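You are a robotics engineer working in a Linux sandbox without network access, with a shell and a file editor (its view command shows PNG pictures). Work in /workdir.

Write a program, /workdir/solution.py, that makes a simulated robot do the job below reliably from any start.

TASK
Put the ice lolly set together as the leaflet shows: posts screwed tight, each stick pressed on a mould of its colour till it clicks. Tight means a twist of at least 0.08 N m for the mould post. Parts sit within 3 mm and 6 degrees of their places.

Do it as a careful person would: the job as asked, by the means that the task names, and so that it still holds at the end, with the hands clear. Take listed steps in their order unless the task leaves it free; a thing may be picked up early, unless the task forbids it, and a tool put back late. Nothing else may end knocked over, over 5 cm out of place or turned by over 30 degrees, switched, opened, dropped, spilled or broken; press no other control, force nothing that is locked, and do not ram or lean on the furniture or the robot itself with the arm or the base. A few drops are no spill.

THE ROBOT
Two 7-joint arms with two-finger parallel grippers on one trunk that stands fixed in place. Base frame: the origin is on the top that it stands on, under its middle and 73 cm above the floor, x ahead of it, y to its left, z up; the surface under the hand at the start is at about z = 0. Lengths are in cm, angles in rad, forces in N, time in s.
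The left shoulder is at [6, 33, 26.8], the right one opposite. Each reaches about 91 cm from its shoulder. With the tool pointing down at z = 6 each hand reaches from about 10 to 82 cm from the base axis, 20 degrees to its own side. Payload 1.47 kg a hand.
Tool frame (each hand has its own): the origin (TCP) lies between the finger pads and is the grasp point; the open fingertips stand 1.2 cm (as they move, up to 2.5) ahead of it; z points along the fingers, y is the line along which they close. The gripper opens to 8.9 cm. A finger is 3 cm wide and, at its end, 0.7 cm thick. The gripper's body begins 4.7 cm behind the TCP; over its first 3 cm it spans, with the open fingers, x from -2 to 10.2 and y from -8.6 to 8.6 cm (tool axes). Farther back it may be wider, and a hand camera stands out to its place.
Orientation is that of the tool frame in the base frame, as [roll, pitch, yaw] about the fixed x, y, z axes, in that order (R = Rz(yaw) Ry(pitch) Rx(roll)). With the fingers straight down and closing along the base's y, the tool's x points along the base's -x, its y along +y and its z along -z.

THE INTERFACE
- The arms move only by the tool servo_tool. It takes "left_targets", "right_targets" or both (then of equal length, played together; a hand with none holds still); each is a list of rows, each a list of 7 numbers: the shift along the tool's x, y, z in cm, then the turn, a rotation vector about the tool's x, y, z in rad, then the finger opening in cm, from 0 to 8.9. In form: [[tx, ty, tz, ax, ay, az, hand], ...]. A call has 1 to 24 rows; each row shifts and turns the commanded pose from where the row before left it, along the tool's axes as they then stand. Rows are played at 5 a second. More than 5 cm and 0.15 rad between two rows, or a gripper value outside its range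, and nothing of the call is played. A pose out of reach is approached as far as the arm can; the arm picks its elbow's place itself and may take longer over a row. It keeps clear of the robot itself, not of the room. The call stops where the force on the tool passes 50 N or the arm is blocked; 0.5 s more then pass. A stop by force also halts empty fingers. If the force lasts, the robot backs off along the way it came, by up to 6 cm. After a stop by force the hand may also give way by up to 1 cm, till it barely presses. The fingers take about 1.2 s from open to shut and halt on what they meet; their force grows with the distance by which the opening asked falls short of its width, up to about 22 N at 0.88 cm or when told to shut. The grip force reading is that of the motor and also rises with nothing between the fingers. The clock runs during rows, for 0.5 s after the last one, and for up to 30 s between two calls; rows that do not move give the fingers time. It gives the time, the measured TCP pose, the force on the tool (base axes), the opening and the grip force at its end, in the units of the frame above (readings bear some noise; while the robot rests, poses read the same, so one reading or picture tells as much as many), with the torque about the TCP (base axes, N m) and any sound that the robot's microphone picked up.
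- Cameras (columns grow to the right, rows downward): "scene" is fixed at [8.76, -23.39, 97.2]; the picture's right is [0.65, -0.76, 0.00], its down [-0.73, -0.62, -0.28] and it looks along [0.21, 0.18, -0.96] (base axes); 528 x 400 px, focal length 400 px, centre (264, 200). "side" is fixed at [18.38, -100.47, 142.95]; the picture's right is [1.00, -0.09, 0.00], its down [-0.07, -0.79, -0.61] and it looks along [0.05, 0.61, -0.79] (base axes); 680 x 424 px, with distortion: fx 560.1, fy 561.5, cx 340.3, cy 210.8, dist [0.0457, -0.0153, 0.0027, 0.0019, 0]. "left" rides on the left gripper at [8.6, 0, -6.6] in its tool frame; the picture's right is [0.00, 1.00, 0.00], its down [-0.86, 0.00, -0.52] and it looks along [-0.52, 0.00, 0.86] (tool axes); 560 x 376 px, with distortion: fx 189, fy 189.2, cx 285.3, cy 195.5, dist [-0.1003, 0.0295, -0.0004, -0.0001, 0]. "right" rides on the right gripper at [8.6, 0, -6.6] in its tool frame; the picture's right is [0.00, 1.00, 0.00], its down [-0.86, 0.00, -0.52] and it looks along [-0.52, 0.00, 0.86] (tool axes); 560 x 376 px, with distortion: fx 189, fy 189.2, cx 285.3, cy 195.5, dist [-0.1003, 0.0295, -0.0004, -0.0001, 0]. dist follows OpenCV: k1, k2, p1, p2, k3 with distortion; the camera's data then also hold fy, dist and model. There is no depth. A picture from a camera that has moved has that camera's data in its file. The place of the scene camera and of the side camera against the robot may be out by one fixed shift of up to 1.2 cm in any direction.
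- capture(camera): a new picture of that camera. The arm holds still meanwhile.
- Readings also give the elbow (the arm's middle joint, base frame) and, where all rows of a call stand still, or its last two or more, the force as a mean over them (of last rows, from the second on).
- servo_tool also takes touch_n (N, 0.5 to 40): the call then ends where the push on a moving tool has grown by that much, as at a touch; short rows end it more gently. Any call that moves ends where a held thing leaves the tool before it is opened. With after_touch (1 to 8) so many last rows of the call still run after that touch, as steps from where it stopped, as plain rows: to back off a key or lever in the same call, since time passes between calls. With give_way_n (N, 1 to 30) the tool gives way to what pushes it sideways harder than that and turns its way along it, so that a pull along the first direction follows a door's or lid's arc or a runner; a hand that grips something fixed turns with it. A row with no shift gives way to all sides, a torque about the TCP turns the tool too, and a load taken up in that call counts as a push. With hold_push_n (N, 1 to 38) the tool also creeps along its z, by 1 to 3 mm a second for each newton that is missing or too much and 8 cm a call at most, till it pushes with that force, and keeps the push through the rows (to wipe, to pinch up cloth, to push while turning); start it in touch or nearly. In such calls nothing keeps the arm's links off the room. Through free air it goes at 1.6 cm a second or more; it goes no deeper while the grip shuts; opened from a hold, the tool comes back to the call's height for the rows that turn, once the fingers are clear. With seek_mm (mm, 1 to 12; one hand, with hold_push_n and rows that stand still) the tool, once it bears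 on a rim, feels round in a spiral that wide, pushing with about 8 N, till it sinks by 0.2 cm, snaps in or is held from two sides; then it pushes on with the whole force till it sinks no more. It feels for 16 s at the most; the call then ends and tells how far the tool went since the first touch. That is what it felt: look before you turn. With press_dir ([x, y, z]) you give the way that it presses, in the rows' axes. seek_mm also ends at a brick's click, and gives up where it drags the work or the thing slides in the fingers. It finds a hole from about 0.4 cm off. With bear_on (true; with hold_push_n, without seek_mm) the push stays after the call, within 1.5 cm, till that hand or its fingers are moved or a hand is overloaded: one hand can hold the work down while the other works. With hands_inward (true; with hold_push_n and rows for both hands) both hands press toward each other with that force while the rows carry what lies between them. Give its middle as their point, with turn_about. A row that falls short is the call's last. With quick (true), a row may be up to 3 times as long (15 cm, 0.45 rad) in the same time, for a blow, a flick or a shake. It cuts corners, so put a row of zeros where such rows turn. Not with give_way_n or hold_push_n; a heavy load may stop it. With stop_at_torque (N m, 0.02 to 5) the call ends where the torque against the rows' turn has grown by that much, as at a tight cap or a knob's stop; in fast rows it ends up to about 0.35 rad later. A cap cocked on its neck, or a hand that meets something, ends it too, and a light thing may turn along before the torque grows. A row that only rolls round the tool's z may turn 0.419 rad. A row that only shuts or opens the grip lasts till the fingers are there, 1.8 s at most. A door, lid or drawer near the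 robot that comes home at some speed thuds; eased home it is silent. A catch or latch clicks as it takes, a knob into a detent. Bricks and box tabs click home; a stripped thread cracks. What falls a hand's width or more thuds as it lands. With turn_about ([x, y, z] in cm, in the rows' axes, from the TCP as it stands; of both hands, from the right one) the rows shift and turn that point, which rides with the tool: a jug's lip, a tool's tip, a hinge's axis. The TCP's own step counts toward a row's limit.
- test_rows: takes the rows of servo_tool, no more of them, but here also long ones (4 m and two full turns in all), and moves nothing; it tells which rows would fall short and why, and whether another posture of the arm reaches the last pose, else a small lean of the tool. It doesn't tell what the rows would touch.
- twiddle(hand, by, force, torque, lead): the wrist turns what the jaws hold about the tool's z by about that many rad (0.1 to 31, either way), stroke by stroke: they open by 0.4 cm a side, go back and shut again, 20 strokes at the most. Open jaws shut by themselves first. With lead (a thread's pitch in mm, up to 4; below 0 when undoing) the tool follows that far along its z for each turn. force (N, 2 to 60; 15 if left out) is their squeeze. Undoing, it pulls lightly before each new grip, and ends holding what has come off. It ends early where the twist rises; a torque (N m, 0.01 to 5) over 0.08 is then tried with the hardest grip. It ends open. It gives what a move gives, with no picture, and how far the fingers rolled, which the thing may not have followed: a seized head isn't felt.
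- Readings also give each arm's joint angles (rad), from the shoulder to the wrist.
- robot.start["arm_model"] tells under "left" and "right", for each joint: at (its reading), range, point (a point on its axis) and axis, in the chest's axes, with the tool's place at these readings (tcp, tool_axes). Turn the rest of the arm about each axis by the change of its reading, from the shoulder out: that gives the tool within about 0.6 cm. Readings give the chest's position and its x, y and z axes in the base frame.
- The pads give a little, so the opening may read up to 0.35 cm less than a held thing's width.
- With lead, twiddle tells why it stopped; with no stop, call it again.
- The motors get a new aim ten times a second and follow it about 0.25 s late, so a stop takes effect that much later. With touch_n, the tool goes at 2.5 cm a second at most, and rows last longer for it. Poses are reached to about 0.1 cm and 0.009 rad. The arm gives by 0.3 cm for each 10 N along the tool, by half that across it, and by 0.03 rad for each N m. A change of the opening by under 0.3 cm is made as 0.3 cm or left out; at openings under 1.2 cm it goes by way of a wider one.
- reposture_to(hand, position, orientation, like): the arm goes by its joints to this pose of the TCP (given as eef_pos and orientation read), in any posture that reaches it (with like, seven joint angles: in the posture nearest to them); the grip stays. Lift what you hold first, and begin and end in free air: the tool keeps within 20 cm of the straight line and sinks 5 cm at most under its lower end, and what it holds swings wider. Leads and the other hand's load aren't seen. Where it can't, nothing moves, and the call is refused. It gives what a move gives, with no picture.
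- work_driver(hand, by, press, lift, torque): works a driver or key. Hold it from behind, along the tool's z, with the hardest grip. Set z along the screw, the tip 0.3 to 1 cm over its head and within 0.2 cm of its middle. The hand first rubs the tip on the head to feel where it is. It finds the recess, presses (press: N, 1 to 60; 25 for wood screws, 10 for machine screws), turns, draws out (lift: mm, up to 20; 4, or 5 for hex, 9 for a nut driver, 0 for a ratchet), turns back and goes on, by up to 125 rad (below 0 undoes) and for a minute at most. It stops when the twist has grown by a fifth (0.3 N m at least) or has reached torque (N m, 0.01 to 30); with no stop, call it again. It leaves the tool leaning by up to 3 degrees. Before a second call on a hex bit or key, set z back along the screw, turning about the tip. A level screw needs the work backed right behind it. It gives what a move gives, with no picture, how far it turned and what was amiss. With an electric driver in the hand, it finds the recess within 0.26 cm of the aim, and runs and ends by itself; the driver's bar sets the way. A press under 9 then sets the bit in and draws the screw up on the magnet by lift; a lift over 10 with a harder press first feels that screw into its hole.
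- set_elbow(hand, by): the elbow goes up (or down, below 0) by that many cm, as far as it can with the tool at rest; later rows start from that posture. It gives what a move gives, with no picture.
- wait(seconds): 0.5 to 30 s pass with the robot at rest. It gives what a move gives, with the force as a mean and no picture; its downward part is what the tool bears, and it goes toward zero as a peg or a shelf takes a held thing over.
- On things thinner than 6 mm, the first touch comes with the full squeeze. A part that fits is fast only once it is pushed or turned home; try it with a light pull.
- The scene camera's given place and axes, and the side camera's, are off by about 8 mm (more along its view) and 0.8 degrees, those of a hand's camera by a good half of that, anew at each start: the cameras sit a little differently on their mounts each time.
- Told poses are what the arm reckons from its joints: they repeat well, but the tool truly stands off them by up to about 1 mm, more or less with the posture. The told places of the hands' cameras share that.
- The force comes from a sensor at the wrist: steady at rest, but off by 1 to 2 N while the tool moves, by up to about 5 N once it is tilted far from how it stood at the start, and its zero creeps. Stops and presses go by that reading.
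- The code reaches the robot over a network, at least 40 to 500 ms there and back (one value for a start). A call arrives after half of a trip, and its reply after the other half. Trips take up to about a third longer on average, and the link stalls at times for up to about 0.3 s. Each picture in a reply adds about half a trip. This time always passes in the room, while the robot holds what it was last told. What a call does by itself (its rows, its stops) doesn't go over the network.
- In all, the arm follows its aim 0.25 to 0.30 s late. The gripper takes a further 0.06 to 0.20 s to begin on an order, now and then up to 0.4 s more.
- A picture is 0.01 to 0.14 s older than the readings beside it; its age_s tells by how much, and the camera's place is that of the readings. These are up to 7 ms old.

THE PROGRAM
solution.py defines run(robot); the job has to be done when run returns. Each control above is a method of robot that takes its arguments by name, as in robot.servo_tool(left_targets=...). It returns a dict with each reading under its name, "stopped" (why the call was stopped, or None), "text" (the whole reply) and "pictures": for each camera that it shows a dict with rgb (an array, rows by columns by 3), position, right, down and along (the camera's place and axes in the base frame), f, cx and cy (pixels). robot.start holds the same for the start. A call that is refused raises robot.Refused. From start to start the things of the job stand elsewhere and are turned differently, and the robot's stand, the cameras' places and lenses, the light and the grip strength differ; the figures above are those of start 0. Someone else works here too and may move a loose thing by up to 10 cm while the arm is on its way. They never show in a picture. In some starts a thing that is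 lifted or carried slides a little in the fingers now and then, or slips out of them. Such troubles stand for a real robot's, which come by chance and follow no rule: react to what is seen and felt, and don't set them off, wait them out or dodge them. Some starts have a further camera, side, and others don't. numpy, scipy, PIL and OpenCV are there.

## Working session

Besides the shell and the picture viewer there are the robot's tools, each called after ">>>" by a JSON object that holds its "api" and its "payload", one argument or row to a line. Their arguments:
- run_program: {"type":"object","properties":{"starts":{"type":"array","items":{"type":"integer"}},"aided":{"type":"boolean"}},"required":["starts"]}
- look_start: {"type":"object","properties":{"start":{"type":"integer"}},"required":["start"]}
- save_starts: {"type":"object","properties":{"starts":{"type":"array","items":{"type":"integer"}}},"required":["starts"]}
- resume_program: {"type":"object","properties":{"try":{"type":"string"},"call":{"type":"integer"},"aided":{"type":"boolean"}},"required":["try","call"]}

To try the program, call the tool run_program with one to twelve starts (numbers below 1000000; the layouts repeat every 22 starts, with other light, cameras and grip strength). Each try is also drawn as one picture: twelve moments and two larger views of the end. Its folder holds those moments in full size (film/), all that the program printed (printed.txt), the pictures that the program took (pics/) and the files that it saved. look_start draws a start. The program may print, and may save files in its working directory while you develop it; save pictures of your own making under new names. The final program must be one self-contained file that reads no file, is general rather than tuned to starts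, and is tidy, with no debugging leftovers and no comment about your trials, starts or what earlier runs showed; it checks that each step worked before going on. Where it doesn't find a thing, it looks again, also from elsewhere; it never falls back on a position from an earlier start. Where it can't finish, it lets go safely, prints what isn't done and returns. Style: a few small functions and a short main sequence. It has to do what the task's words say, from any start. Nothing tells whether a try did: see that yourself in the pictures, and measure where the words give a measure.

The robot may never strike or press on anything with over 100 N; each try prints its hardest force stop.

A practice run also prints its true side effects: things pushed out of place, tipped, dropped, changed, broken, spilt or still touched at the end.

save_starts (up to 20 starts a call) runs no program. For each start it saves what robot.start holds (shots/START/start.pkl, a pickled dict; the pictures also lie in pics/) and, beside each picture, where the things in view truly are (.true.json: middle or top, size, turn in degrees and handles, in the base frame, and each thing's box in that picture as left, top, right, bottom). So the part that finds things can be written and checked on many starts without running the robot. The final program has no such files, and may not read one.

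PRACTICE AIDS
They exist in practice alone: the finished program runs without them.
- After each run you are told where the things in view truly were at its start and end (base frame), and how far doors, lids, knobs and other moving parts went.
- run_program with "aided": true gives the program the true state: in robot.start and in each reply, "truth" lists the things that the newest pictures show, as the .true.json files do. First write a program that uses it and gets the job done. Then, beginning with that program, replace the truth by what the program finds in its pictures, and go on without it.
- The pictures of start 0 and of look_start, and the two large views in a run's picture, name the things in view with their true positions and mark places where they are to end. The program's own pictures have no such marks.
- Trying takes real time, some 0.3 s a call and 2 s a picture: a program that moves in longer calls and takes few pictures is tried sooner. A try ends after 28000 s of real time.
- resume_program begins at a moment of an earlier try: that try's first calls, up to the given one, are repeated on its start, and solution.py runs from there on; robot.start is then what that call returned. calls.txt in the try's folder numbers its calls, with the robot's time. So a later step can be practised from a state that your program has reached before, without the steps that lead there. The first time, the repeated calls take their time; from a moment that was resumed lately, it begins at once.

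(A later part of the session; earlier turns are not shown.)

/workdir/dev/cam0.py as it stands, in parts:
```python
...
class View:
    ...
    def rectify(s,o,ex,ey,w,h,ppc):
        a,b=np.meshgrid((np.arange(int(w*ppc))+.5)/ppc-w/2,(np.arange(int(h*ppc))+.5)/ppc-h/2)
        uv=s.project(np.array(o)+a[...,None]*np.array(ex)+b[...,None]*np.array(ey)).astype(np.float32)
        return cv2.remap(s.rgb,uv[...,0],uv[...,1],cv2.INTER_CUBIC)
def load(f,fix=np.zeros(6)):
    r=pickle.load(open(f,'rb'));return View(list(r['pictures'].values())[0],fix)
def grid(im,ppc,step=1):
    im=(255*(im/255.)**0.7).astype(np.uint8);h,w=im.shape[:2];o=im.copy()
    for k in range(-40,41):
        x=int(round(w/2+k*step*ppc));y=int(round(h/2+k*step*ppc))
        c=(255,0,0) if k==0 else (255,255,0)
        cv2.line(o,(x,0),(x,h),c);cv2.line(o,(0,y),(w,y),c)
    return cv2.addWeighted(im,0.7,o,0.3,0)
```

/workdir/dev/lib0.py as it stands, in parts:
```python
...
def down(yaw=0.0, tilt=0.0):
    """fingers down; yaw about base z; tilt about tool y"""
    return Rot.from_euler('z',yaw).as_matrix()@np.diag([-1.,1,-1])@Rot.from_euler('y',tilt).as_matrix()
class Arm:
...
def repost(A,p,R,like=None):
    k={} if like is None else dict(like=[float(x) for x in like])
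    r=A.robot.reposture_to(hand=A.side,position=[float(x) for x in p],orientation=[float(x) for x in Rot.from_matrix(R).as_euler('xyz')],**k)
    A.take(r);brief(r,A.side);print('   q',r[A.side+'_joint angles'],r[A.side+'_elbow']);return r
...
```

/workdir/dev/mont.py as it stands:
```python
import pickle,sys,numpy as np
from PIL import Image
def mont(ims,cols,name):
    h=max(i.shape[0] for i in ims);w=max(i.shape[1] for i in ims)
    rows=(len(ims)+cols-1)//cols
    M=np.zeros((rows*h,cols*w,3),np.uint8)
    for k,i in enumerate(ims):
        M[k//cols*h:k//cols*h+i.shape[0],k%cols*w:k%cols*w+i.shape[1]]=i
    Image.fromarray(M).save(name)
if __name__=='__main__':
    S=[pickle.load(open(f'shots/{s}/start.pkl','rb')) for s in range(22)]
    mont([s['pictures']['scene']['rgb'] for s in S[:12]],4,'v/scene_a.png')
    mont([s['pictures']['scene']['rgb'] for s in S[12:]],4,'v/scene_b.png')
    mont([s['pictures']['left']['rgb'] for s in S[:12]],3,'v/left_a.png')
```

View /workdir/v/a.png

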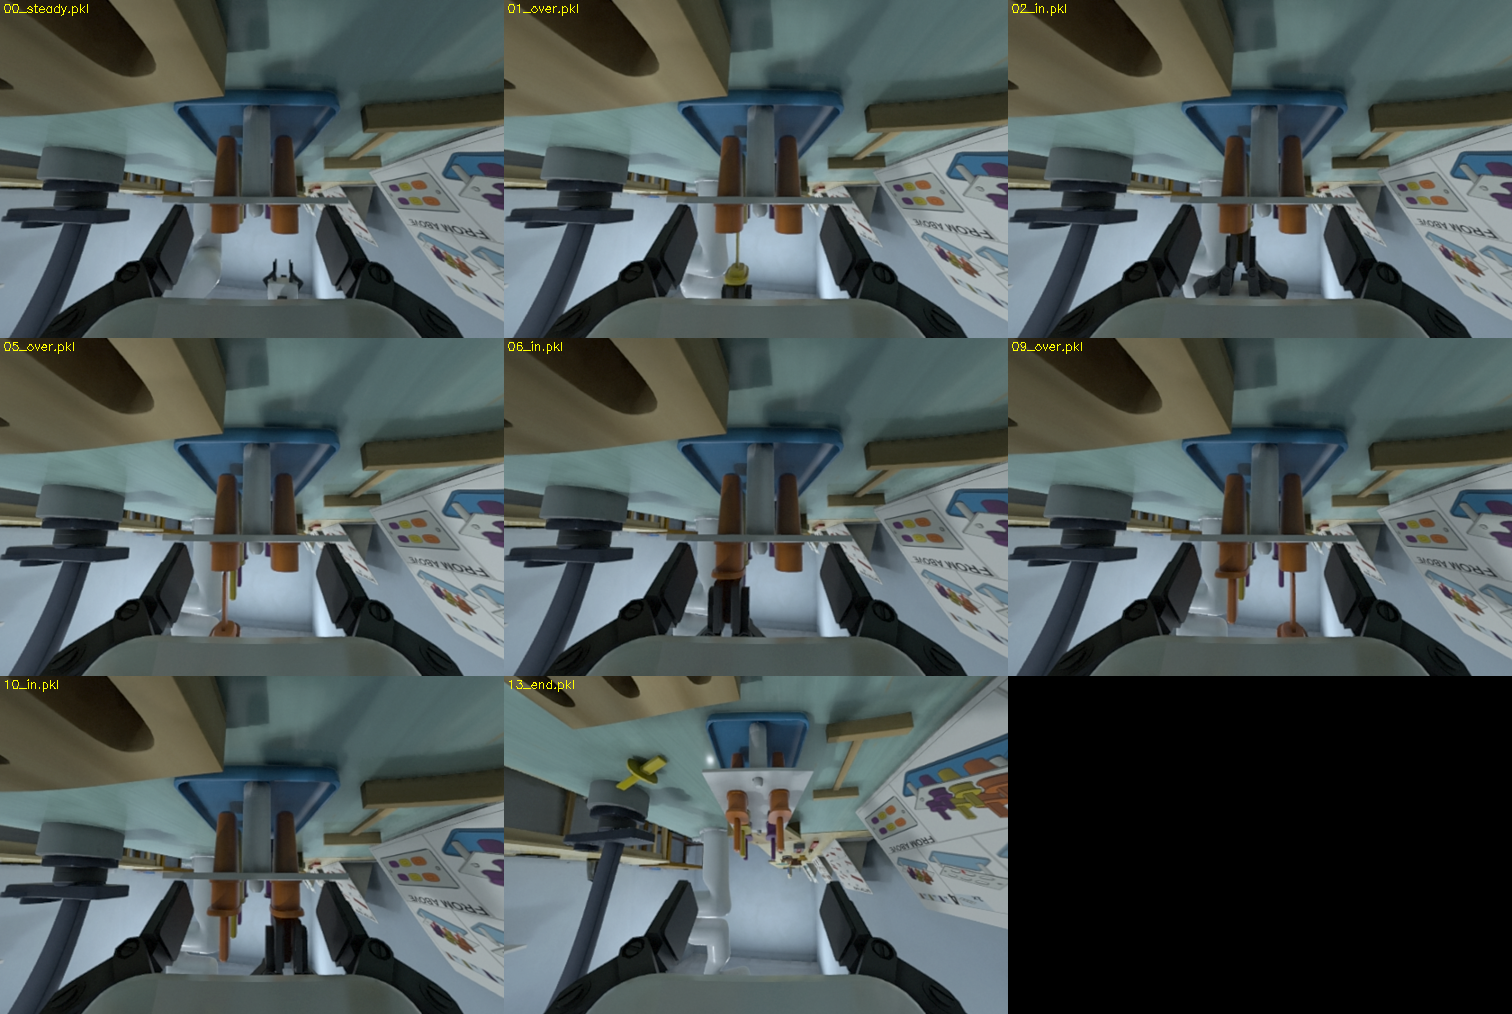

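View /workdir/runs/016_start1/film.png

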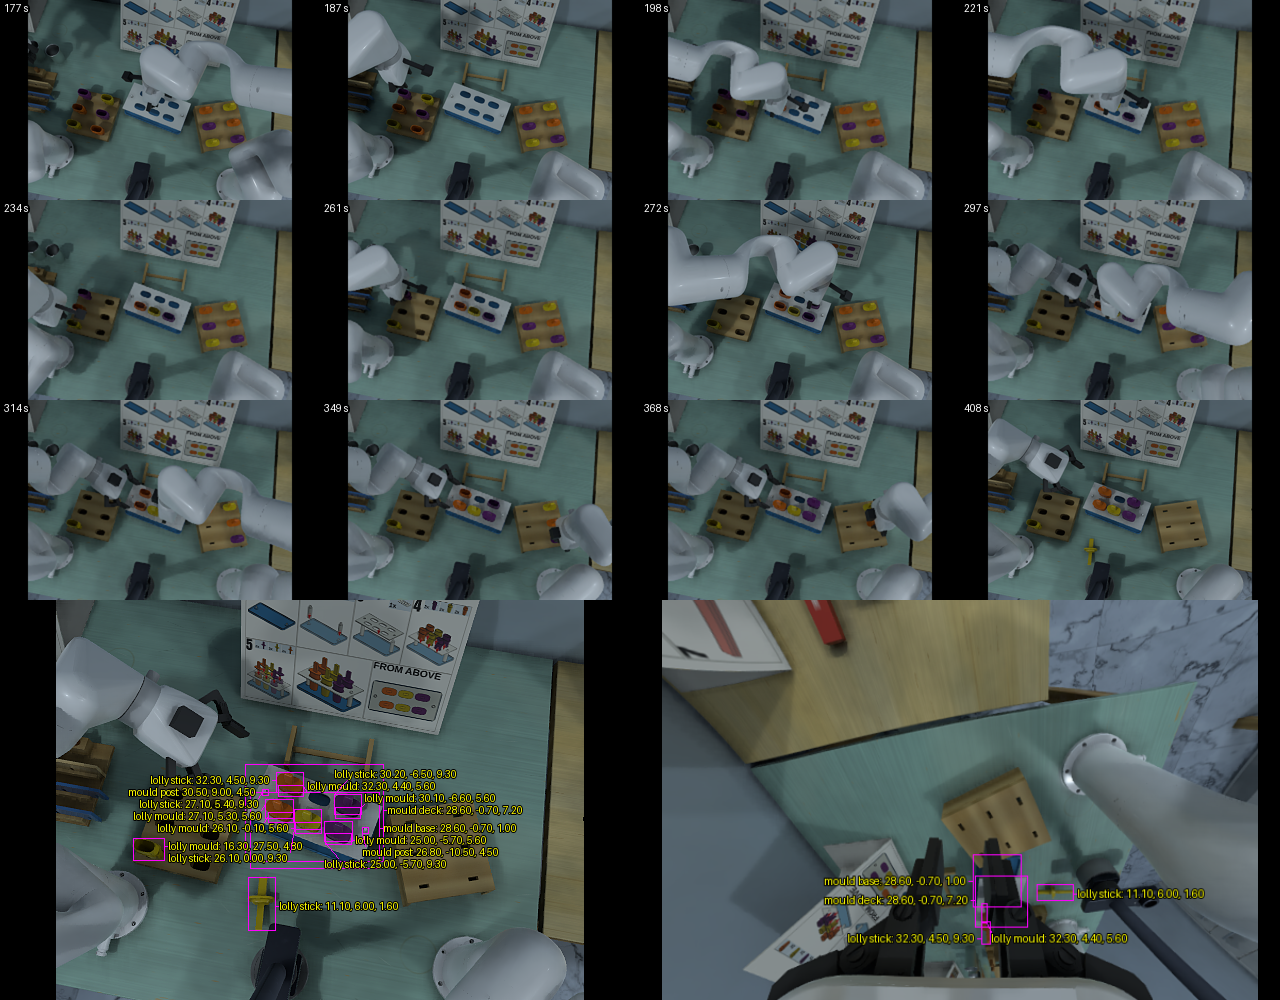

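```bash
cd /workdir; ls -l --time-style=full-iso runs/016_start1 runs/016_start1/pics | awk '{print $7,$9}' | head -120; ls -l --time-style=full-iso runs/005_start1 runs/005_start2 runs/015_start2 | awk '{print $7,$9}'; head -5 runs/016_start1/calls.txt; nproc
```

```text
 
 
08:13:59.230857354 00_steady.pkl
08:15:09.473764537 01_over.pkl
08:16:02.690273615 02_in.pkl
08:17:59.834853243 03_over.pkl
08:19:21.983643196 04_in.pkl
08:21:42.842517070 05_over.pkl
08:23:02.449840405 06_in.pkl
08:25:36.033098831 07_over.pkl
08:27:07.144374930 08_in.pkl
08:30:09.811168617 09_over.pkl
08:31:43.898456125 10_in.pkl
08:34:35.335465266 11_over.pkl
08:34:57.562234701 12_in.pkl
08:35:07.748406614 13_end.pkl
00:00:00.000000000 calls.txt
08:35:22.067180030 film
00:00:00.000000000 film.png
08:35:07.732035315 pics
08:35:02.743179324 printed.txt
08:11:59.339714010 solution.py
 
 
 
00:00:00.000000000 116_scene.json
00:00:00.000000000 116_scene.png
00:00:00.000000000 177_scene.json
00:00:00.000000000 177_scene.png
00:00:00.000000000 183_left.json
00:00:00.000000000 183_left.png
00:00:00.000000000 184_scene.json
00:00:00.000000000 184_scene.png
00:00:00.000000000 189_left.json
00:00:00.000000000 189_left.png
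00:00:00.000000000 192_left.json
00:00:00.000000000 192_left.png
00:00:00.000000000 199_left.json
00:00:00.000000000 199_left.png
00:00:00.000000000 207_left.json
00:00:00.000000000 207_left.png
00:00:00.000000000 210_left.json
00:00:00.000000000 210_left.png
00:00:00.000000000 217_left.json
00:00:00.000000000 217_left.png
00:00:00.000000000 225_left.json
00:00:00.000000000 225_left.png
00:00:00.000000000 229_left.json
00:00:00.000000000 229_left.png
00:00:00.000000000 235_left.json
00:00:00.000000000 235_left.png
00:00:00.000000000 244_left.json
00:00:00.000000000 244_left.png
00:00:00.000000000 247_left.json
00:00:00.000000000 247_left.png
00:00:00.000000000 253_left.json
00:00:00.000000000 253_left.png
00:00:00.000000000 262_left.json
00:00:00.000000000 262_left.png
00:00:00.000000000 265_left.json
00:00:00.000000000 265_left.png
00:00:00.000000000 271_left.json
00:00:00.000000000 271_left.png
00:00:00.000000000 280_left.json
00:00:00.000000000 280_left.png
00:00:00.000000000 283_left.json
00:00:00.000000000 283_left.png
00:00:00.000000000 285_left.json
00:00:00.000000000 285_left.png
00:00:00.000000000 291_left.json
00:00:00.000000000 291_left.png
 
 
07:35:02.804590096 00_held.pkl
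07:35:07.259932760 01_over.pkl
07:35:10.163048018 02_touch.pkl
07:35:29.800576236 03_seek.pkl
07:35:50.364985621 04_tw.pkl
07:36:42.347257242 05_tw.pkl
00:00:00.000000000 calls.txt
07:36:53.383051790 film
00:00:00.000000000 film.png
07:36:42.641023275 pics
07:36:42.647051398 printed.txt
07:34:56.559091558 solution.py
 
 
 
07:35:00.064162369 00_held.pkl
07:35:03.094252908 01_over.pkl
07:35:05.430303409 02_touch.pkl
07:35:09.530002425 03_seek.pkl
07:35:30.422762409 04_tw.pkl
07:36:22.893942782 05_tw.pkl
00:00:00.000000000 calls.txt
07:36:34.055051084 film
00:00:00.000000000 film.png
07:36:23.222586782 pics
07:36:23.227050688 printed.txt
07:34:54.365440039 solution.py
 
 
 
08:10:31.743125560 00_sil.pkl
08:10:34.367305115 01_sil.pkl
08:10:36.054586974 02_sil.pkl
00:00:00.000000000 calls.txt
08:10:40.303125873 film
00:00:00.000000000 film.png
08:10:36.011045847 pics
08:10:35.096243881 printed.txt
08:10:24.814762834 solution.py
1 2.1 s servo_tool
2 3.7 s servo_tool
3 5.2 s servo_tool
4 6.6 s servo_tool
5 7.9 s servo_tool
2
```

```bash
cd /workdir; cat > dev/e12.py <<'EOF'
def ori(h,lean=(0,0,0)):
    return Rot.from_rotvec(lean).as_matrix()@down(h+np.pi)
def test(A,poses,g):
    rows=[];p,R=A.p,A.R
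    for q,Q in poses:
        rows.append([*map(float,R.T@(np.array(q)-p)),*map(float,Rot.from_matrix(R.T@Q).as_rotvec()),g]);p,R=np.array(q),Q
    return A.robot.test_rows(**{A.side+'_targets':rows})
def run(robot):
    L=Arm(robot,'left');R=Arm(robot,'right')
    repost(R,[32,-33,25],ori(0),[0.0,-0.4,0,2.1,0,1.4,0])
    first=True
    for h in (-90,90,0):
      for lean in (0,15,30) if h==0 else (0,):
        Q=ori(np.radians(h),(0,np.radians(lean),0))
        for z in (9.7,13,22):
          for r in (11,12,13,14,15,16):
            t=test(R,[([32,-33,22],Q),([6+r,-33,22],Q),([6+r,-33,z-0.01],Q)],2.5)
            if first:print(t);first=False
            print(h,lean,z,r,t['text'].replace('\n',' / '))
EOF
cat dev/lib0.py dev/e12.py > solution.py
```

```text
(no output)
```

>>> {"api": "run_program", "payload": {
  "starts": [0]
}}

```text
start 0: the program ran to its end; ended at 29 s after 91 calls; force stops 0; side effects: none; picture: runs/017_start0/film.png
truly, at the start (base frame, cm): mould base middle [27.8, -0.9, 1.0], turned -95.0 degrees; mould deck middle [42.8, -1.5, 2.2], turned -88.0 degrees; lolly mould middle [23.6, 18.7, 4.8], turned -85.0 degrees; lolly mould middle [28.8, 28.2, 4.8], turned -85.0 degrees; lolly mould middle [22.8, 27.7, 4.8], turned -85.0 degrees; lolly mould middle [35.5, 19.7, 4.8], turned -85.0 degrees; lolly mould middle [34.8, 28.7, 4.8], turned -85.0 degrees; lolly mould middle [29.6, 19.2, 4.8], turned -85.0 degrees; mould post middle [41.3, 19.8, 3.7], turned 81.0 degrees; mould post middle [36.2, -17.5, 3.7], turned 120.0 degrees; lolly stick middle [30.4, -24.1, 5.9], turned -86.0 degrees; lolly stick middle [25.1, -33.6, 5.9], turned -86.0 degrees; lolly stick middle [31.0, -33.1, 5.9], turned -86.0 degrees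; lolly stick middle [18.4, -25.0, 5.9], turned -86.0 degrees; lolly stick middle [19.1, -34.0, 5.9], turned -86.0 degrees; lolly stick middle [24.4, -24.6, 5.9], turned -86.0 degrees
truly, at the end (base frame, cm): mould base middle [27.8, -0.9, 1.0], turned -95.0 degrees; mould deck middle [42.8, -1.5, 2.2], turned -88.0 degrees; lolly mould middle [23.6, 18.7, 4.8], turned -85.0 degrees; lolly mould middle [28.8, 28.2, 4.8], turned -85.0 degrees; lolly mould middle [22.8, 27.7, 4.8], turned -85.0 degrees; lolly mould middle [35.5, 19.7, 4.8], turned -85.0 degrees; lolly mould middle [34.8, 28.7, 4.8], turned -85.0 degrees; lolly mould middle [29.6, 19.2, 4.8], turned -85.0 degrees; mould post middle [41.3, 19.8, 3.7], turned 81.0 degrees; mould post middle [36.2, -17.5, 3.7], turned 120.0 degrees; lolly stick middle [30.4, -24.1, 5.9], turned -86.0 degrees; lolly stick middle [25.1, -33.6, 5.9], turned -86.0 degrees; lolly stick middle [31.0, -33.1, 5.9], turned -86.0 degrees; lolly stick middle [18.4, -25.0, 5.9], turned -86.0 degrees; lolly stick middle [19.1, -34.0, 5.9], turned -86.0 degrees; lolly stick middle [24.4, -24.6, 5.9], turned -86.0 degrees
 right hand would fall short: row 3 (row 3: joint 2, 4 at its end (1 is at the shoulder); short by 1.2 cm and 0.0 rad; another posture of the arm reaches the last pose)
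0 0 9.7 14 every row is in reach
0 0 9.7 15 every row is in reach
0 0 9.7 16 every row is in reach
0 0 13 11 right hand would fall short: row 2, 3 (row 2: the arm would meet the robot's body; short by 0.9 cm and 0.0 rad; no clear posture reaches the last pose from here; it does with the tool turned by [-0.192, 0.192, 0.0] rad about the base axes)
0 0 13 12 right hand would fall short: row 3 (row 3: the arm would meet the robot's body; short by 8.9 cm and 0.0 rad; no clear posture reaches the last pose from here; it does with the tool turned by [-0.192, 0.192, 0.0] rad about the base axes)
0 0 13 13 every row is in reach
0 0 13 14 every row is in reach
0 0 13 15 every row is in reach
0 0 13 16 every row is in reach
0 0 22 11 right hand would fall short: row 2, 3 (row 2: the arm would meet the robot's body; short by 0.9 cm and 0.0 rad; no clear posture reaches the last pose from here; it does with the tool turned by [0.262, 0.0, 0.0] rad about the base axes)
0 0 22 12 every row is in reach
0 0 22 13 every row is in reach
0 0 22 14 every row is in reach
0 0 22 15 every row is in reach
0 0 22 16 every row is in reach
0 15 9.7 11 every row is in reach
0 15 9.7 12 every row is in reach
0 15 9.7 13 every row is in reach
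0 15 9.7 14 every row is in reach
0 15 9.7 15 every row is in reach
0 15 9.7 16 every row is in reach
0 15 13 11 every row is in reach
0 15 13 12 every row is in reach
0 15 13 13 every row is in reach
0 15 13 14 every row is in reach
0 15 13 15 every row is in reach
0 15 13 16 every row is in reach
0 15 22 11 every row is in reach
0 15 22 12 every row is in reach
0 15 22 13 every row is in reach
0 15 22 14 every row is in reach
0 15 22 15 every row is in reach
0 15 22 16 every row is in reach
0 30 9.7 11 every row is in reach
0 30 9.7 12 every row is in reach
0 30 9.7 13 every row is in reach
0 30 9.7 14 every row is in reach
0 30 9.7 15 every row is in reach
0 30 9.7 16 every row is in reach
0 30 13 11 every row is in reach
0 30 13 12 every row is in reach
0 30 13 13 every row is in reach
0 30 13 14 every row is in reach
0 30 13 15 every row is in reach
0 30 13 16 every row is in reach
0 30 22 11 every row is in reach
0 30 22 12 every row is in reach
0 30 22 13 every row is in reach
0 30 22 14 every row is in reach
0 30 22 15 every row is in reach
0 30 22 16 every row is in reach
```

```bash
cd /workdir; cut -c1-420 runs/017_start0/printed.txt | head -100
```

```text
   >> right [31.98, -33.09, 24.98] [-3.141, 0.0, 0.002] w 8.88 ff 0.0 f [0.2, -0.1, 0.2] m [0.01, 0.03, -0.01] | t: 3.3
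   q [-0.49, -0.838, 0.374, 2.608, 0.283, 1.346, -0.3] [-9.41, -22.59, 49.99]
{'stopped': None, 'text': "right hand would fall short: row 2, 3 (row 2: the arm would meet the robot's body; short by 4.0 cm and 0.0 rad; no clear posture reaches the last pose from here)", 'right hand would fall short': "row 2, 3 (row 2: the arm would meet the robot's body; short by 4.0 cm and 0.0 rad; no clear posture reaches the last pose from here)", 'pictures': {}}
-90 0 9.7 11 right hand would fall short: row 2, 3 (row 2: the arm would meet the robot's body; short by 4.0 cm and 0.0 rad; no clear posture reaches the last pose from here)
-90 0 9.7 12 right hand would fall short: row 2, 3 (row 2: the arm would meet the robot's body; short by 3.5 cm and 0.0 rad; no clear posture reaches the last pose from here)
-90 0 9.7 13 right hand would fall short: row 2, 3 (row 2: the arm would meet the robot's body; short by 2.2 cm and 0.0 rad; no clear posture reaches the last pose from here; it does with the tool turned by [-0.367, 0.367, 0.0] rad about the base axes)
-90 0 9.7 14 right hand would fall short: row 2, 3 (row 2: the arm would meet the robot's body; short by 1.0 cm and 0.0 rad; no clear posture reaches the last pose from here; it does with the tool turned by [0.0, 0.262, 0.0] rad about the base axes)
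-90 0 9.7 15 right hand would fall short: row 3 (row 3: the arm would meet the robot's body; short by 12.2 cm and 0.0 rad; no clear posture reaches the last pose from here; it does with the tool turned by [-0.192, 0.192, 0.0] rad about the base axes)
-90 0 9.7 16 every row is in reach
-90 0 13 11 right hand would fall short: row 2, 3 (row 2: the arm would meet the robot's body; short by 4.0 cm and 0.0 rad; no clear posture reaches the last pose from here)
-90 0 13 12 right hand would fall short: row 2, 3 (row 2: the arm would meet the robot's body; short by 3.5 cm and 0.0 rad; no clear posture reaches the last pose from here)
-90 0 13 13 right hand would fall short: row 2, 3 (row 2: the arm would meet the robot's body; short by 2.2 cm and 0.0 rad; no clear posture reaches the last pose from here; it does with the tool turned by [-0.367, 0.367, 0.0] rad about the base axes)
-90 0 13 14 right hand would fall short: row 2, 3 (row 2: the arm would meet the robot's body; short by 1.0 cm and 0.0 rad; no clear posture reaches the last pose from here; it does with the tool turned by [-0.192, 0.192, 0.0] rad about the base axes)
-90 0 13 15 right hand would fall short: row 3 (row 3: the arm would meet the robot's body; short by 8.9 cm and 0.0 rad; another posture of the arm reaches the last pose)
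-90 0 13 16 every row is in reach
-90 0 22 11 right hand would fall short: row 2, 3 (row 2: the arm would meet the robot's body; short by 4.0 cm and 0.0 rad; no clear posture reaches the last pose from here)
-90 0 22 12 right hand would fall short: row 2, 3 (row 2: the arm would meet the robot's body; short by 3.5 cm and 0.0 rad; no clear posture reaches the last pose from here; it does with the tool turned by [0.0, 0.524, 0.0] rad about the base axes)
-90 0 22 13 right hand would fall short: row 2, 3 (row 2: the arm would meet the robot's body; short by 2.2 cm and 0.0 rad; no clear posture reaches the last pose from here; it does with the tool turned by [0.0, 0.262, 0.0] rad about the base axes)
-90 0 22 14 right hand would fall short: row 2, 3 (row 2: the arm would meet the robot's body; short by 1.0 cm and 0.0 rad; no clear posture reaches the last pose from here; it does with the tool turned by [-0.192, 0.192, 0.0] rad about the base axes)
-90 0 22 15 every row is in reach
-90 0 22 16 every row is in reach
90 0 9.7 11 right hand would fall short: row 2, 3 (row 2: the arm would meet the robot's body; short by 4.3 cm and 0.0 rad; no clear posture reaches the last pose from here)
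90 0 9.7 12 right hand would fall short: row 2, 3 (row 2: the arm would meet the robot's body; short by 3.2 cm and 0.0 rad; no clear posture reaches the last pose from here)
90 0 9.7 13 right hand would fall short: row 2, 3 (row 2: the arm would meet the robot's body; short by 2.2 cm and 0.0 rad; no clear posture reaches the last pose from here; it does with the tool turned by [0.0, 0.524, 0.0] rad about the base axes)
90 0 9.7 14 right hand would fall short: row 2, 3 (row 2: the arm would meet the robot's body; short by 1.3 cm and 0.0 rad; no clear posture reaches the last pose from here; it does with the tool turned by [0.0, 0.262, 0.0] rad about the base axes)
90 0 9.7 15 right hand would fall short: row 2, 3 (row 2: the arm would meet the robot's body; short by 0.3 cm and 0.0 rad; no clear posture reaches the last pose from here; it does with the tool turned by [0.0, 0.262, 0.0] rad about the base axes)
90 0 9.7 16 every row is in reach
90 0 13 11 right hand would fall short: row 2, 3 (row 2: the arm would meet the robot's body; short by 4.3 cm and 0.0 rad; no clear posture reaches the last pose from here)
90 0 13 12 right hand would fall short: row 2, 3 (row 2: the arm would meet the robot's body; short by 3.2 cm and 0.0 rad; no clear posture reaches the last pose from here)
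90 0 13 13 right hand would fall short: row 2, 3 (row 2: the arm would meet the robot's body; short by 2.2 cm and 0.0 rad; no clear posture reaches the last pose from here; it does with the tool turned by [0.0, 0.524, 0.0] rad about the base axes)
90 0 13 14 right hand would fall short: row 2, 3 (row 2: the arm would meet the robot's body; short by 1.3 cm and 0.0 rad; no clear posture reaches the last pose from here; it does with the tool turned by [0.0, 0.262, 0.0] rad about the base axes)
90 0 13 15 right hand would fall short: row 2, 3 (row 2: the arm would meet the robot's body; short by 0.3 cm and 0.0 rad; no clear posture reaches the last pose from here; it does with the tool turned by [0.0, 0.262, 0.0] rad about the base axes)
90 0 13 16 every row is in reach
90 0 22 11 right hand would fall short: row 2, 3 (row 2: the arm would meet the robot's body; short by 4.3 cm and 0.0 rad; no clear posture reaches the last pose from here)
90 0 22 12 right hand would fall short: row 2, 3 (row 2: the arm would meet the robot's body; short by 3.2 cm and 0.0 rad; no clear posture reaches the last pose from here; it does with the tool turned by [0.0, 0.524, 0.0] rad about the base axes)
90 0 22 13 right hand would fall short: row 2, 3 (row 2: the arm would meet the robot's body; short by 2.2 cm and 0.0 rad; no clear posture reaches the last pose from here; it does with the tool turned by [0.0, 0.262, 0.0] rad about the base axes)
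90 0 22 14 right hand would fall short: row 2, 3 (row 2: the arm would meet the robot's body; short by 1.3 cm and 0.0 rad; no clear posture reaches the last pose from here; it does with the tool turned by [0.0, 0.262, 0.0] rad about the base axes)
90 0 22 15 every row is in reach
90 0 22 16 every row is in reach
0 0 9.7 11 right hand would fall short: row 2, 3 (row 2: the arm would meet the robot's body; short by 0.9 cm and 0.0 rad; no clear posture reaches the last pose from here; it does with the tool turned by [-0.192, 0.192, 0.0] rad about the base axes)
0 0 9.7 12 right hand would fall short: row 3 (row 3: the arm would meet the robot's body; short by 12.1 cm and 0.0 rad; another posture of the arm reaches the last pose)
0 0 9.7 13 right hand would fall short: row 3 (row 3: joint 2, 4 at its end (1 is at the shoulder); short by 1.2 cm and 0.0 rad; another posture of the arm reaches the last pose)
0 0 9.7 14 every row is in reach
0 0 9.7 15 every row is in reach
0 0 9.7 16 every row is in reach
0 0 13 11 right hand would fall short: row 2, 3 (row 2: the arm would meet the robot's body; short by 0.9 cm and 0.0 rad; no clear posture reaches the last pose from here; it does with the tool turned by [-0.192, 0.192, 0.0] rad about the base axes)
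0 0 13 12 right hand would fall short: row 3 (row 3: the arm would meet the robot's body; short by 8.9 cm and 0.0 rad; no clear posture reaches the last pose from here; it does with the tool turned by [-0.192, 0.192, 0.0] rad about the base axes)
0 0 13 13 every row is in reach
0 0 13 14 every row is in reach
0 0 13 15 every row is in reach
0 0 13 16 every row is in reach
0 0 22 11 right hand would fall short: row 2, 3 (row 2: the arm would meet the robot's body; short by 0.9 cm and 0.0 rad; no clear posture reaches the last pose from here; it does with the tool turned by [0.262, 0.0, 0.0] rad about the base axes)
0 0 22 12 every row is in reach
0 0 22 13 every row is in reach
0 0 22 14 every row is in reach
0 0 22 15 every row is in reach
0 0 22 16 every row is in reach
0 15 9.7 11 every row is in reach
0 15 9.7 12 every row is in reach
0 15 9.7 13 every row is in reach
0 15 9.7 14 every row is in reach
0 15 9.7 15 every row is in reach
0 15 9.7 16 every row is in reach
0 15 13 11 every row is in reach
0 15 13 12 every row is in reach
0 15 13 13 every row is in reach
0 15 13 14 every row is in reach
0 15 13 15 every row is in reach
0 15 13 16 every row is in reach
0 15 22 11 every row is in reach
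0 15 22 12 every row is in reach
0 15 22 13 every row is in reach
0 15 22 14 every row is in reach
0 15 22 15 every row is in reach
0 15 22 16 every row is in reach
0 30 9.7 11 every row is in reach
0 30 9.7 12 every row is in reach
0 30 9.7 13 every row is in reach
0 30 9.7 14 every row is in reach
0 30 9.7 15 every row is in reach
0 30 9.7 16 every row is in reach
0 30 13 11 every row is in reach
0 30 13 12 every row is in reach
0 30 13 13 every row is in reach
0 30 13 14 every row is in reach
0 30 13 15 every row is in reach
0 30 13 16 every row is in reach
0 30 22 11 every row is in reach
0 30 22 12 every row is in reach
0 30 22 13 every row is in reach
0 30 22 14 every row is in reach
0 30 22 15 every row is in reach
0 30 22 16 every row is in reach
```

```bash
cd /workdir; cat > dev/t6.py <<'EOF'
import pickle,numpy as np,cv2,sys
from cam0 import *
from mont import mont
ims=[]
for s in map(int,sys.argv[1:]):
    st=pickle.load(open(f'shots/{s}/start.pkl','rb'));V=View(st['pictures']['scene'])
    im=grid(V.rectify([30,-10,0],[0,-1,0],[-1,0,0],130,80,5),5,10);cv2.putText(im,str(s),(5,20),0,0.7,(255,255,255),2);ims.append(im)
mont(ims,2,'v/a.png')
EOF
python3 dev/t6.py 2 6 10 12 15 17 20 9
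```

```text
(no output)
```

View /workdir/v/a.png

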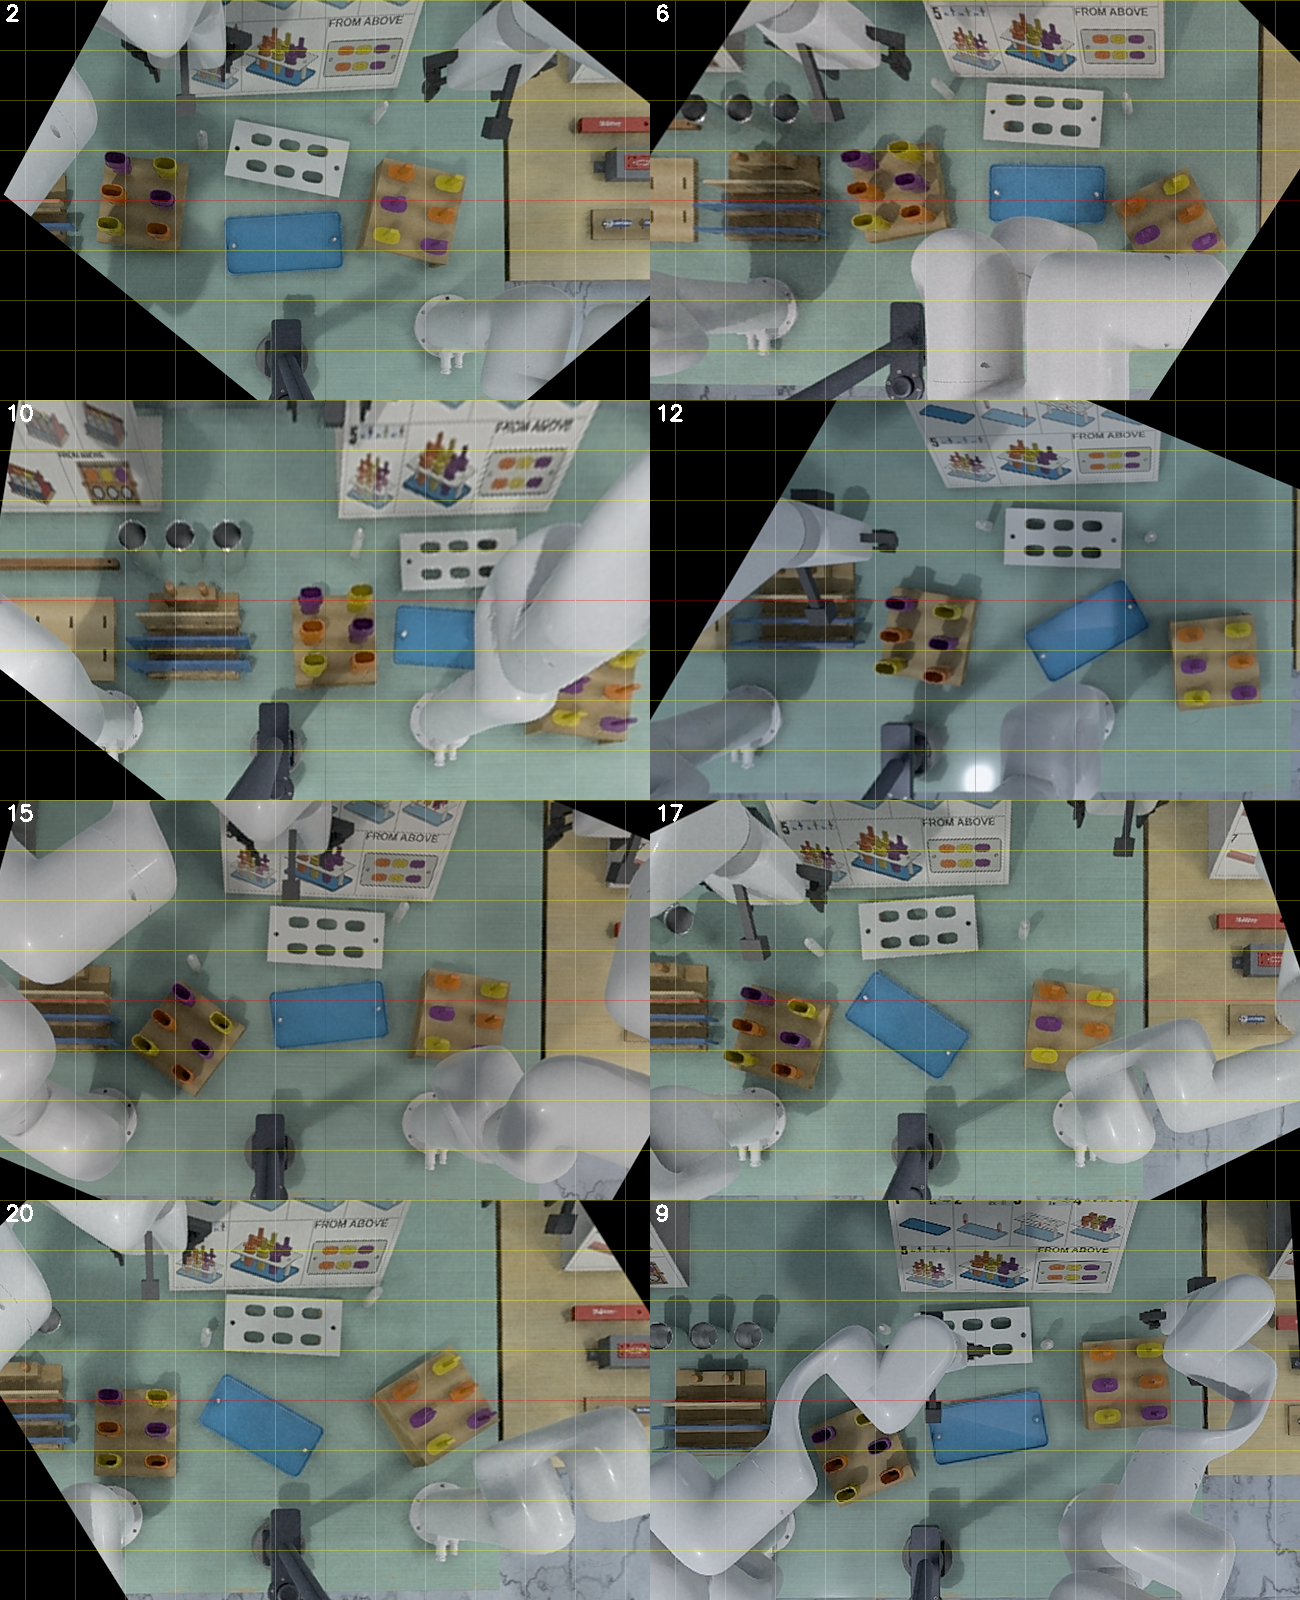

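```bash
cd /workdir; cat > dev/t7.py <<'EOF'
import pickle,numpy as np,cv2
from cam0 import *
from mont import mont
ims=[]
V=load('runs/016_start1/00_steady.pkl');ims.append(grid(V.rectify([5,0,12],[1,0,0],[0,0,-1],36,30,14),14,2))
V=load('runs/016_start1/13_end.pkl');ims.append(grid(V.rectify([5,0,12],[1,0,0],[0,0,-1],36,30,14),14,2))
V=load('runs/008_start1/09_after.pkl');ims.append(grid(V.rectify([5,0,8],[1,0,0],[0,-1,0],36,30,14),14,2))
mont(ims,3,'v/a.png')
EOF
python3 dev/t7.py; python3 - <<'EOF'
import json
print(json.load(open('/workdir/shots/0/pics/000_left.true.json')))
import pickle
s=pickle.load(open('/workdir/shots/0/start.pkl','rb'))
print({k:(v if k!='rgb' else v.shape) for k,v in s['pictures']['left'].items()})
print(s['arm_model']['right']['range'])
EOF
```

```text
{'time_s': 0.0, 'things': [{'name': 'mould base', 'centre': [27.8, -0.9, 1.0], 'size': [23.2, 11.6, 1.9], 'yaw': -95.0, 'tilt': 0, 'foot_top_z': [0.0, 1.9], 'box': [143, 26, 288, 118]}, {'name': 'mould deck', 'centre': [42.8, -1.5, 2.2], 'size': [22.8, 11.0, 0.4], 'yaw': -88.0, 'tilt': 0, 'foot_top_z': [2.0, 2.4], 'box': [163, 128, 283, 186]}, {'name': 'lolly mould', 'centre': [23.6, 18.7, 4.8], 'size': [4.8, 2.7, 8.4], 'yaw': -85.0, 'tilt': 0, 'foot_top_z': [0.6, 9.0], 'box': [325, 21, 366, 53]}, {'name': 'lolly mould', 'centre': [28.8, 28.2, 4.8], 'size': [4.8, 2.7, 8.4], 'yaw': -85.0, 'tilt': 0, 'foot_top_z': [0.6, 9.0], 'box': [377, 71, 425, 94]}, {'name': 'lolly mould', 'centre': [22.8, 27.7, 4.8], 'size': [4.8, 2.7, 8.4], 'yaw': -85.0, 'tilt': 0, 'foot_top_z': [0.6, 9.0], 'box': [383, 15, 438, 50]}, {'name': 'lolly mould', 'centre': [35.5, 19.7, 4.8], 'size': [4.8, 2.7, 8.4], 'yaw': -85.0, 'tilt': 0, 'foot_top_z': [0.6, 9.0], 'box': [325, 116, 358, 137]}, {'name': 'lolly mould', 'centre':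 [34.8, 28.7, 4.8], 'size': [4.8, 2.7, 8.4], 'yaw': -85.0, 'tilt': 0, 'foot_top_z': [0.6, 9.0], 'box': [373, 113, 415, 134]}, {'name': 'lolly mould', 'centre': [29.6, 19.2, 4.8], 'size': [4.8, 2.7, 8.4], 'yaw': -85.0, 'tilt': 0, 'foot_top_z': [0.6, 9.0], 'box': [325, 75, 362, 96]}, {'name': 'mould post', 'centre': [41.3, 19.8, 3.7], 'size': [1.9, 1.9, 7.4], 'yaw': 81.0, 'tilt': 0, 'foot_top_z': [0.0, 7.4], 'box': [325, 144, 341, 164]}, {'name': 'mould post', 'centre': [36.2, -17.5, 3.7], 'size': [1.9, 1.9, 7.4], 'yaw': 120.0, 'tilt': 0, 'foot_top_z': [0.0, 7.4], 'box': [119, 121, 153, 139]}, {'name': 'lolly stick', 'centre': [30.4, -24.1, 5.9], 'size': [5.0, 2.8, 10.2], 'yaw': -86.0, 'tilt': 0, 'foot_top_z': [0.8, 11.0], 'box': [23, 83, 86, 106]}, {'name': 'lolly stick', 'centre': [25.1, -33.6, 5.9], 'size': [5.0, 2.8, 10.2], 'yaw': -86.0, 'tilt': 0, 'foot_top_z': [0.8, 11.0], 'box': [-40, 32, -21, 56]}, {'name': 'lolly stick', 'centre': [31.0, -33.1, 5.9], 'size': [5.0, 2.8, 10.2], 'yaw': -86.0, 'tilt': 0, 'foot_top_z': [0.8, 11.0], 'box': [-28, 84, 31, 110]}, {'name': 'lolly stick', 'centre': [18.4, -25.0, 5.9], 'size': [5.0, 2.8, 10.2], 'yaw': -86.0, 'tilt': 0, 'foot_top_z': [0.8, 11.0], 'box': [-63, -38, -8, -19]}, {'name': 'lolly stick', 'centre': [19.1, -34.0, 5.9], 'size': [5.0, 2.8, 10.2], 'yaw': -86.0, 'tilt': 0, 'foot_top_z': [0.8, 11.0]}, {'name': 'lolly stick', 'centre': [24.4, -24.6, 5.9], 'size': [5.0, 2.8, 10.2], 'yaw': -86.0, 'tilt': 0, 'foot_top_z': [0.8, 11.0], 'box': [-45, 14, 56, 59]}]}
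{'position': array([29.01, 10.76, 39.11]), 'right': array([-2.2e-03,  1.0e+00,  3.0e-04]), 'down': array([0.8559, 0.0017, 0.5171]), 'along': array([ 0.5172,  0.0013, -0.8559]), 'f': 189.0, 'cx': 285.3, 'cy': 195.5, 'fy': 189.2, 'dist': array([-1.003e-01,  2.950e-02, -4.000e-04, -1.000e-04,  0.000e+00]), 'model': 'radial', 'age_s': 0.12, 'rgb': (376, 560, 3)}
[[-3.05433, 3.05433], [-2.02458, 2.05949], [-3.05433, 3.05433], [-0.05236, 3.15905], [-3.05433, 3.05433], [-1.65806, 3.10669], [-3.05433, 3.05433]]
```

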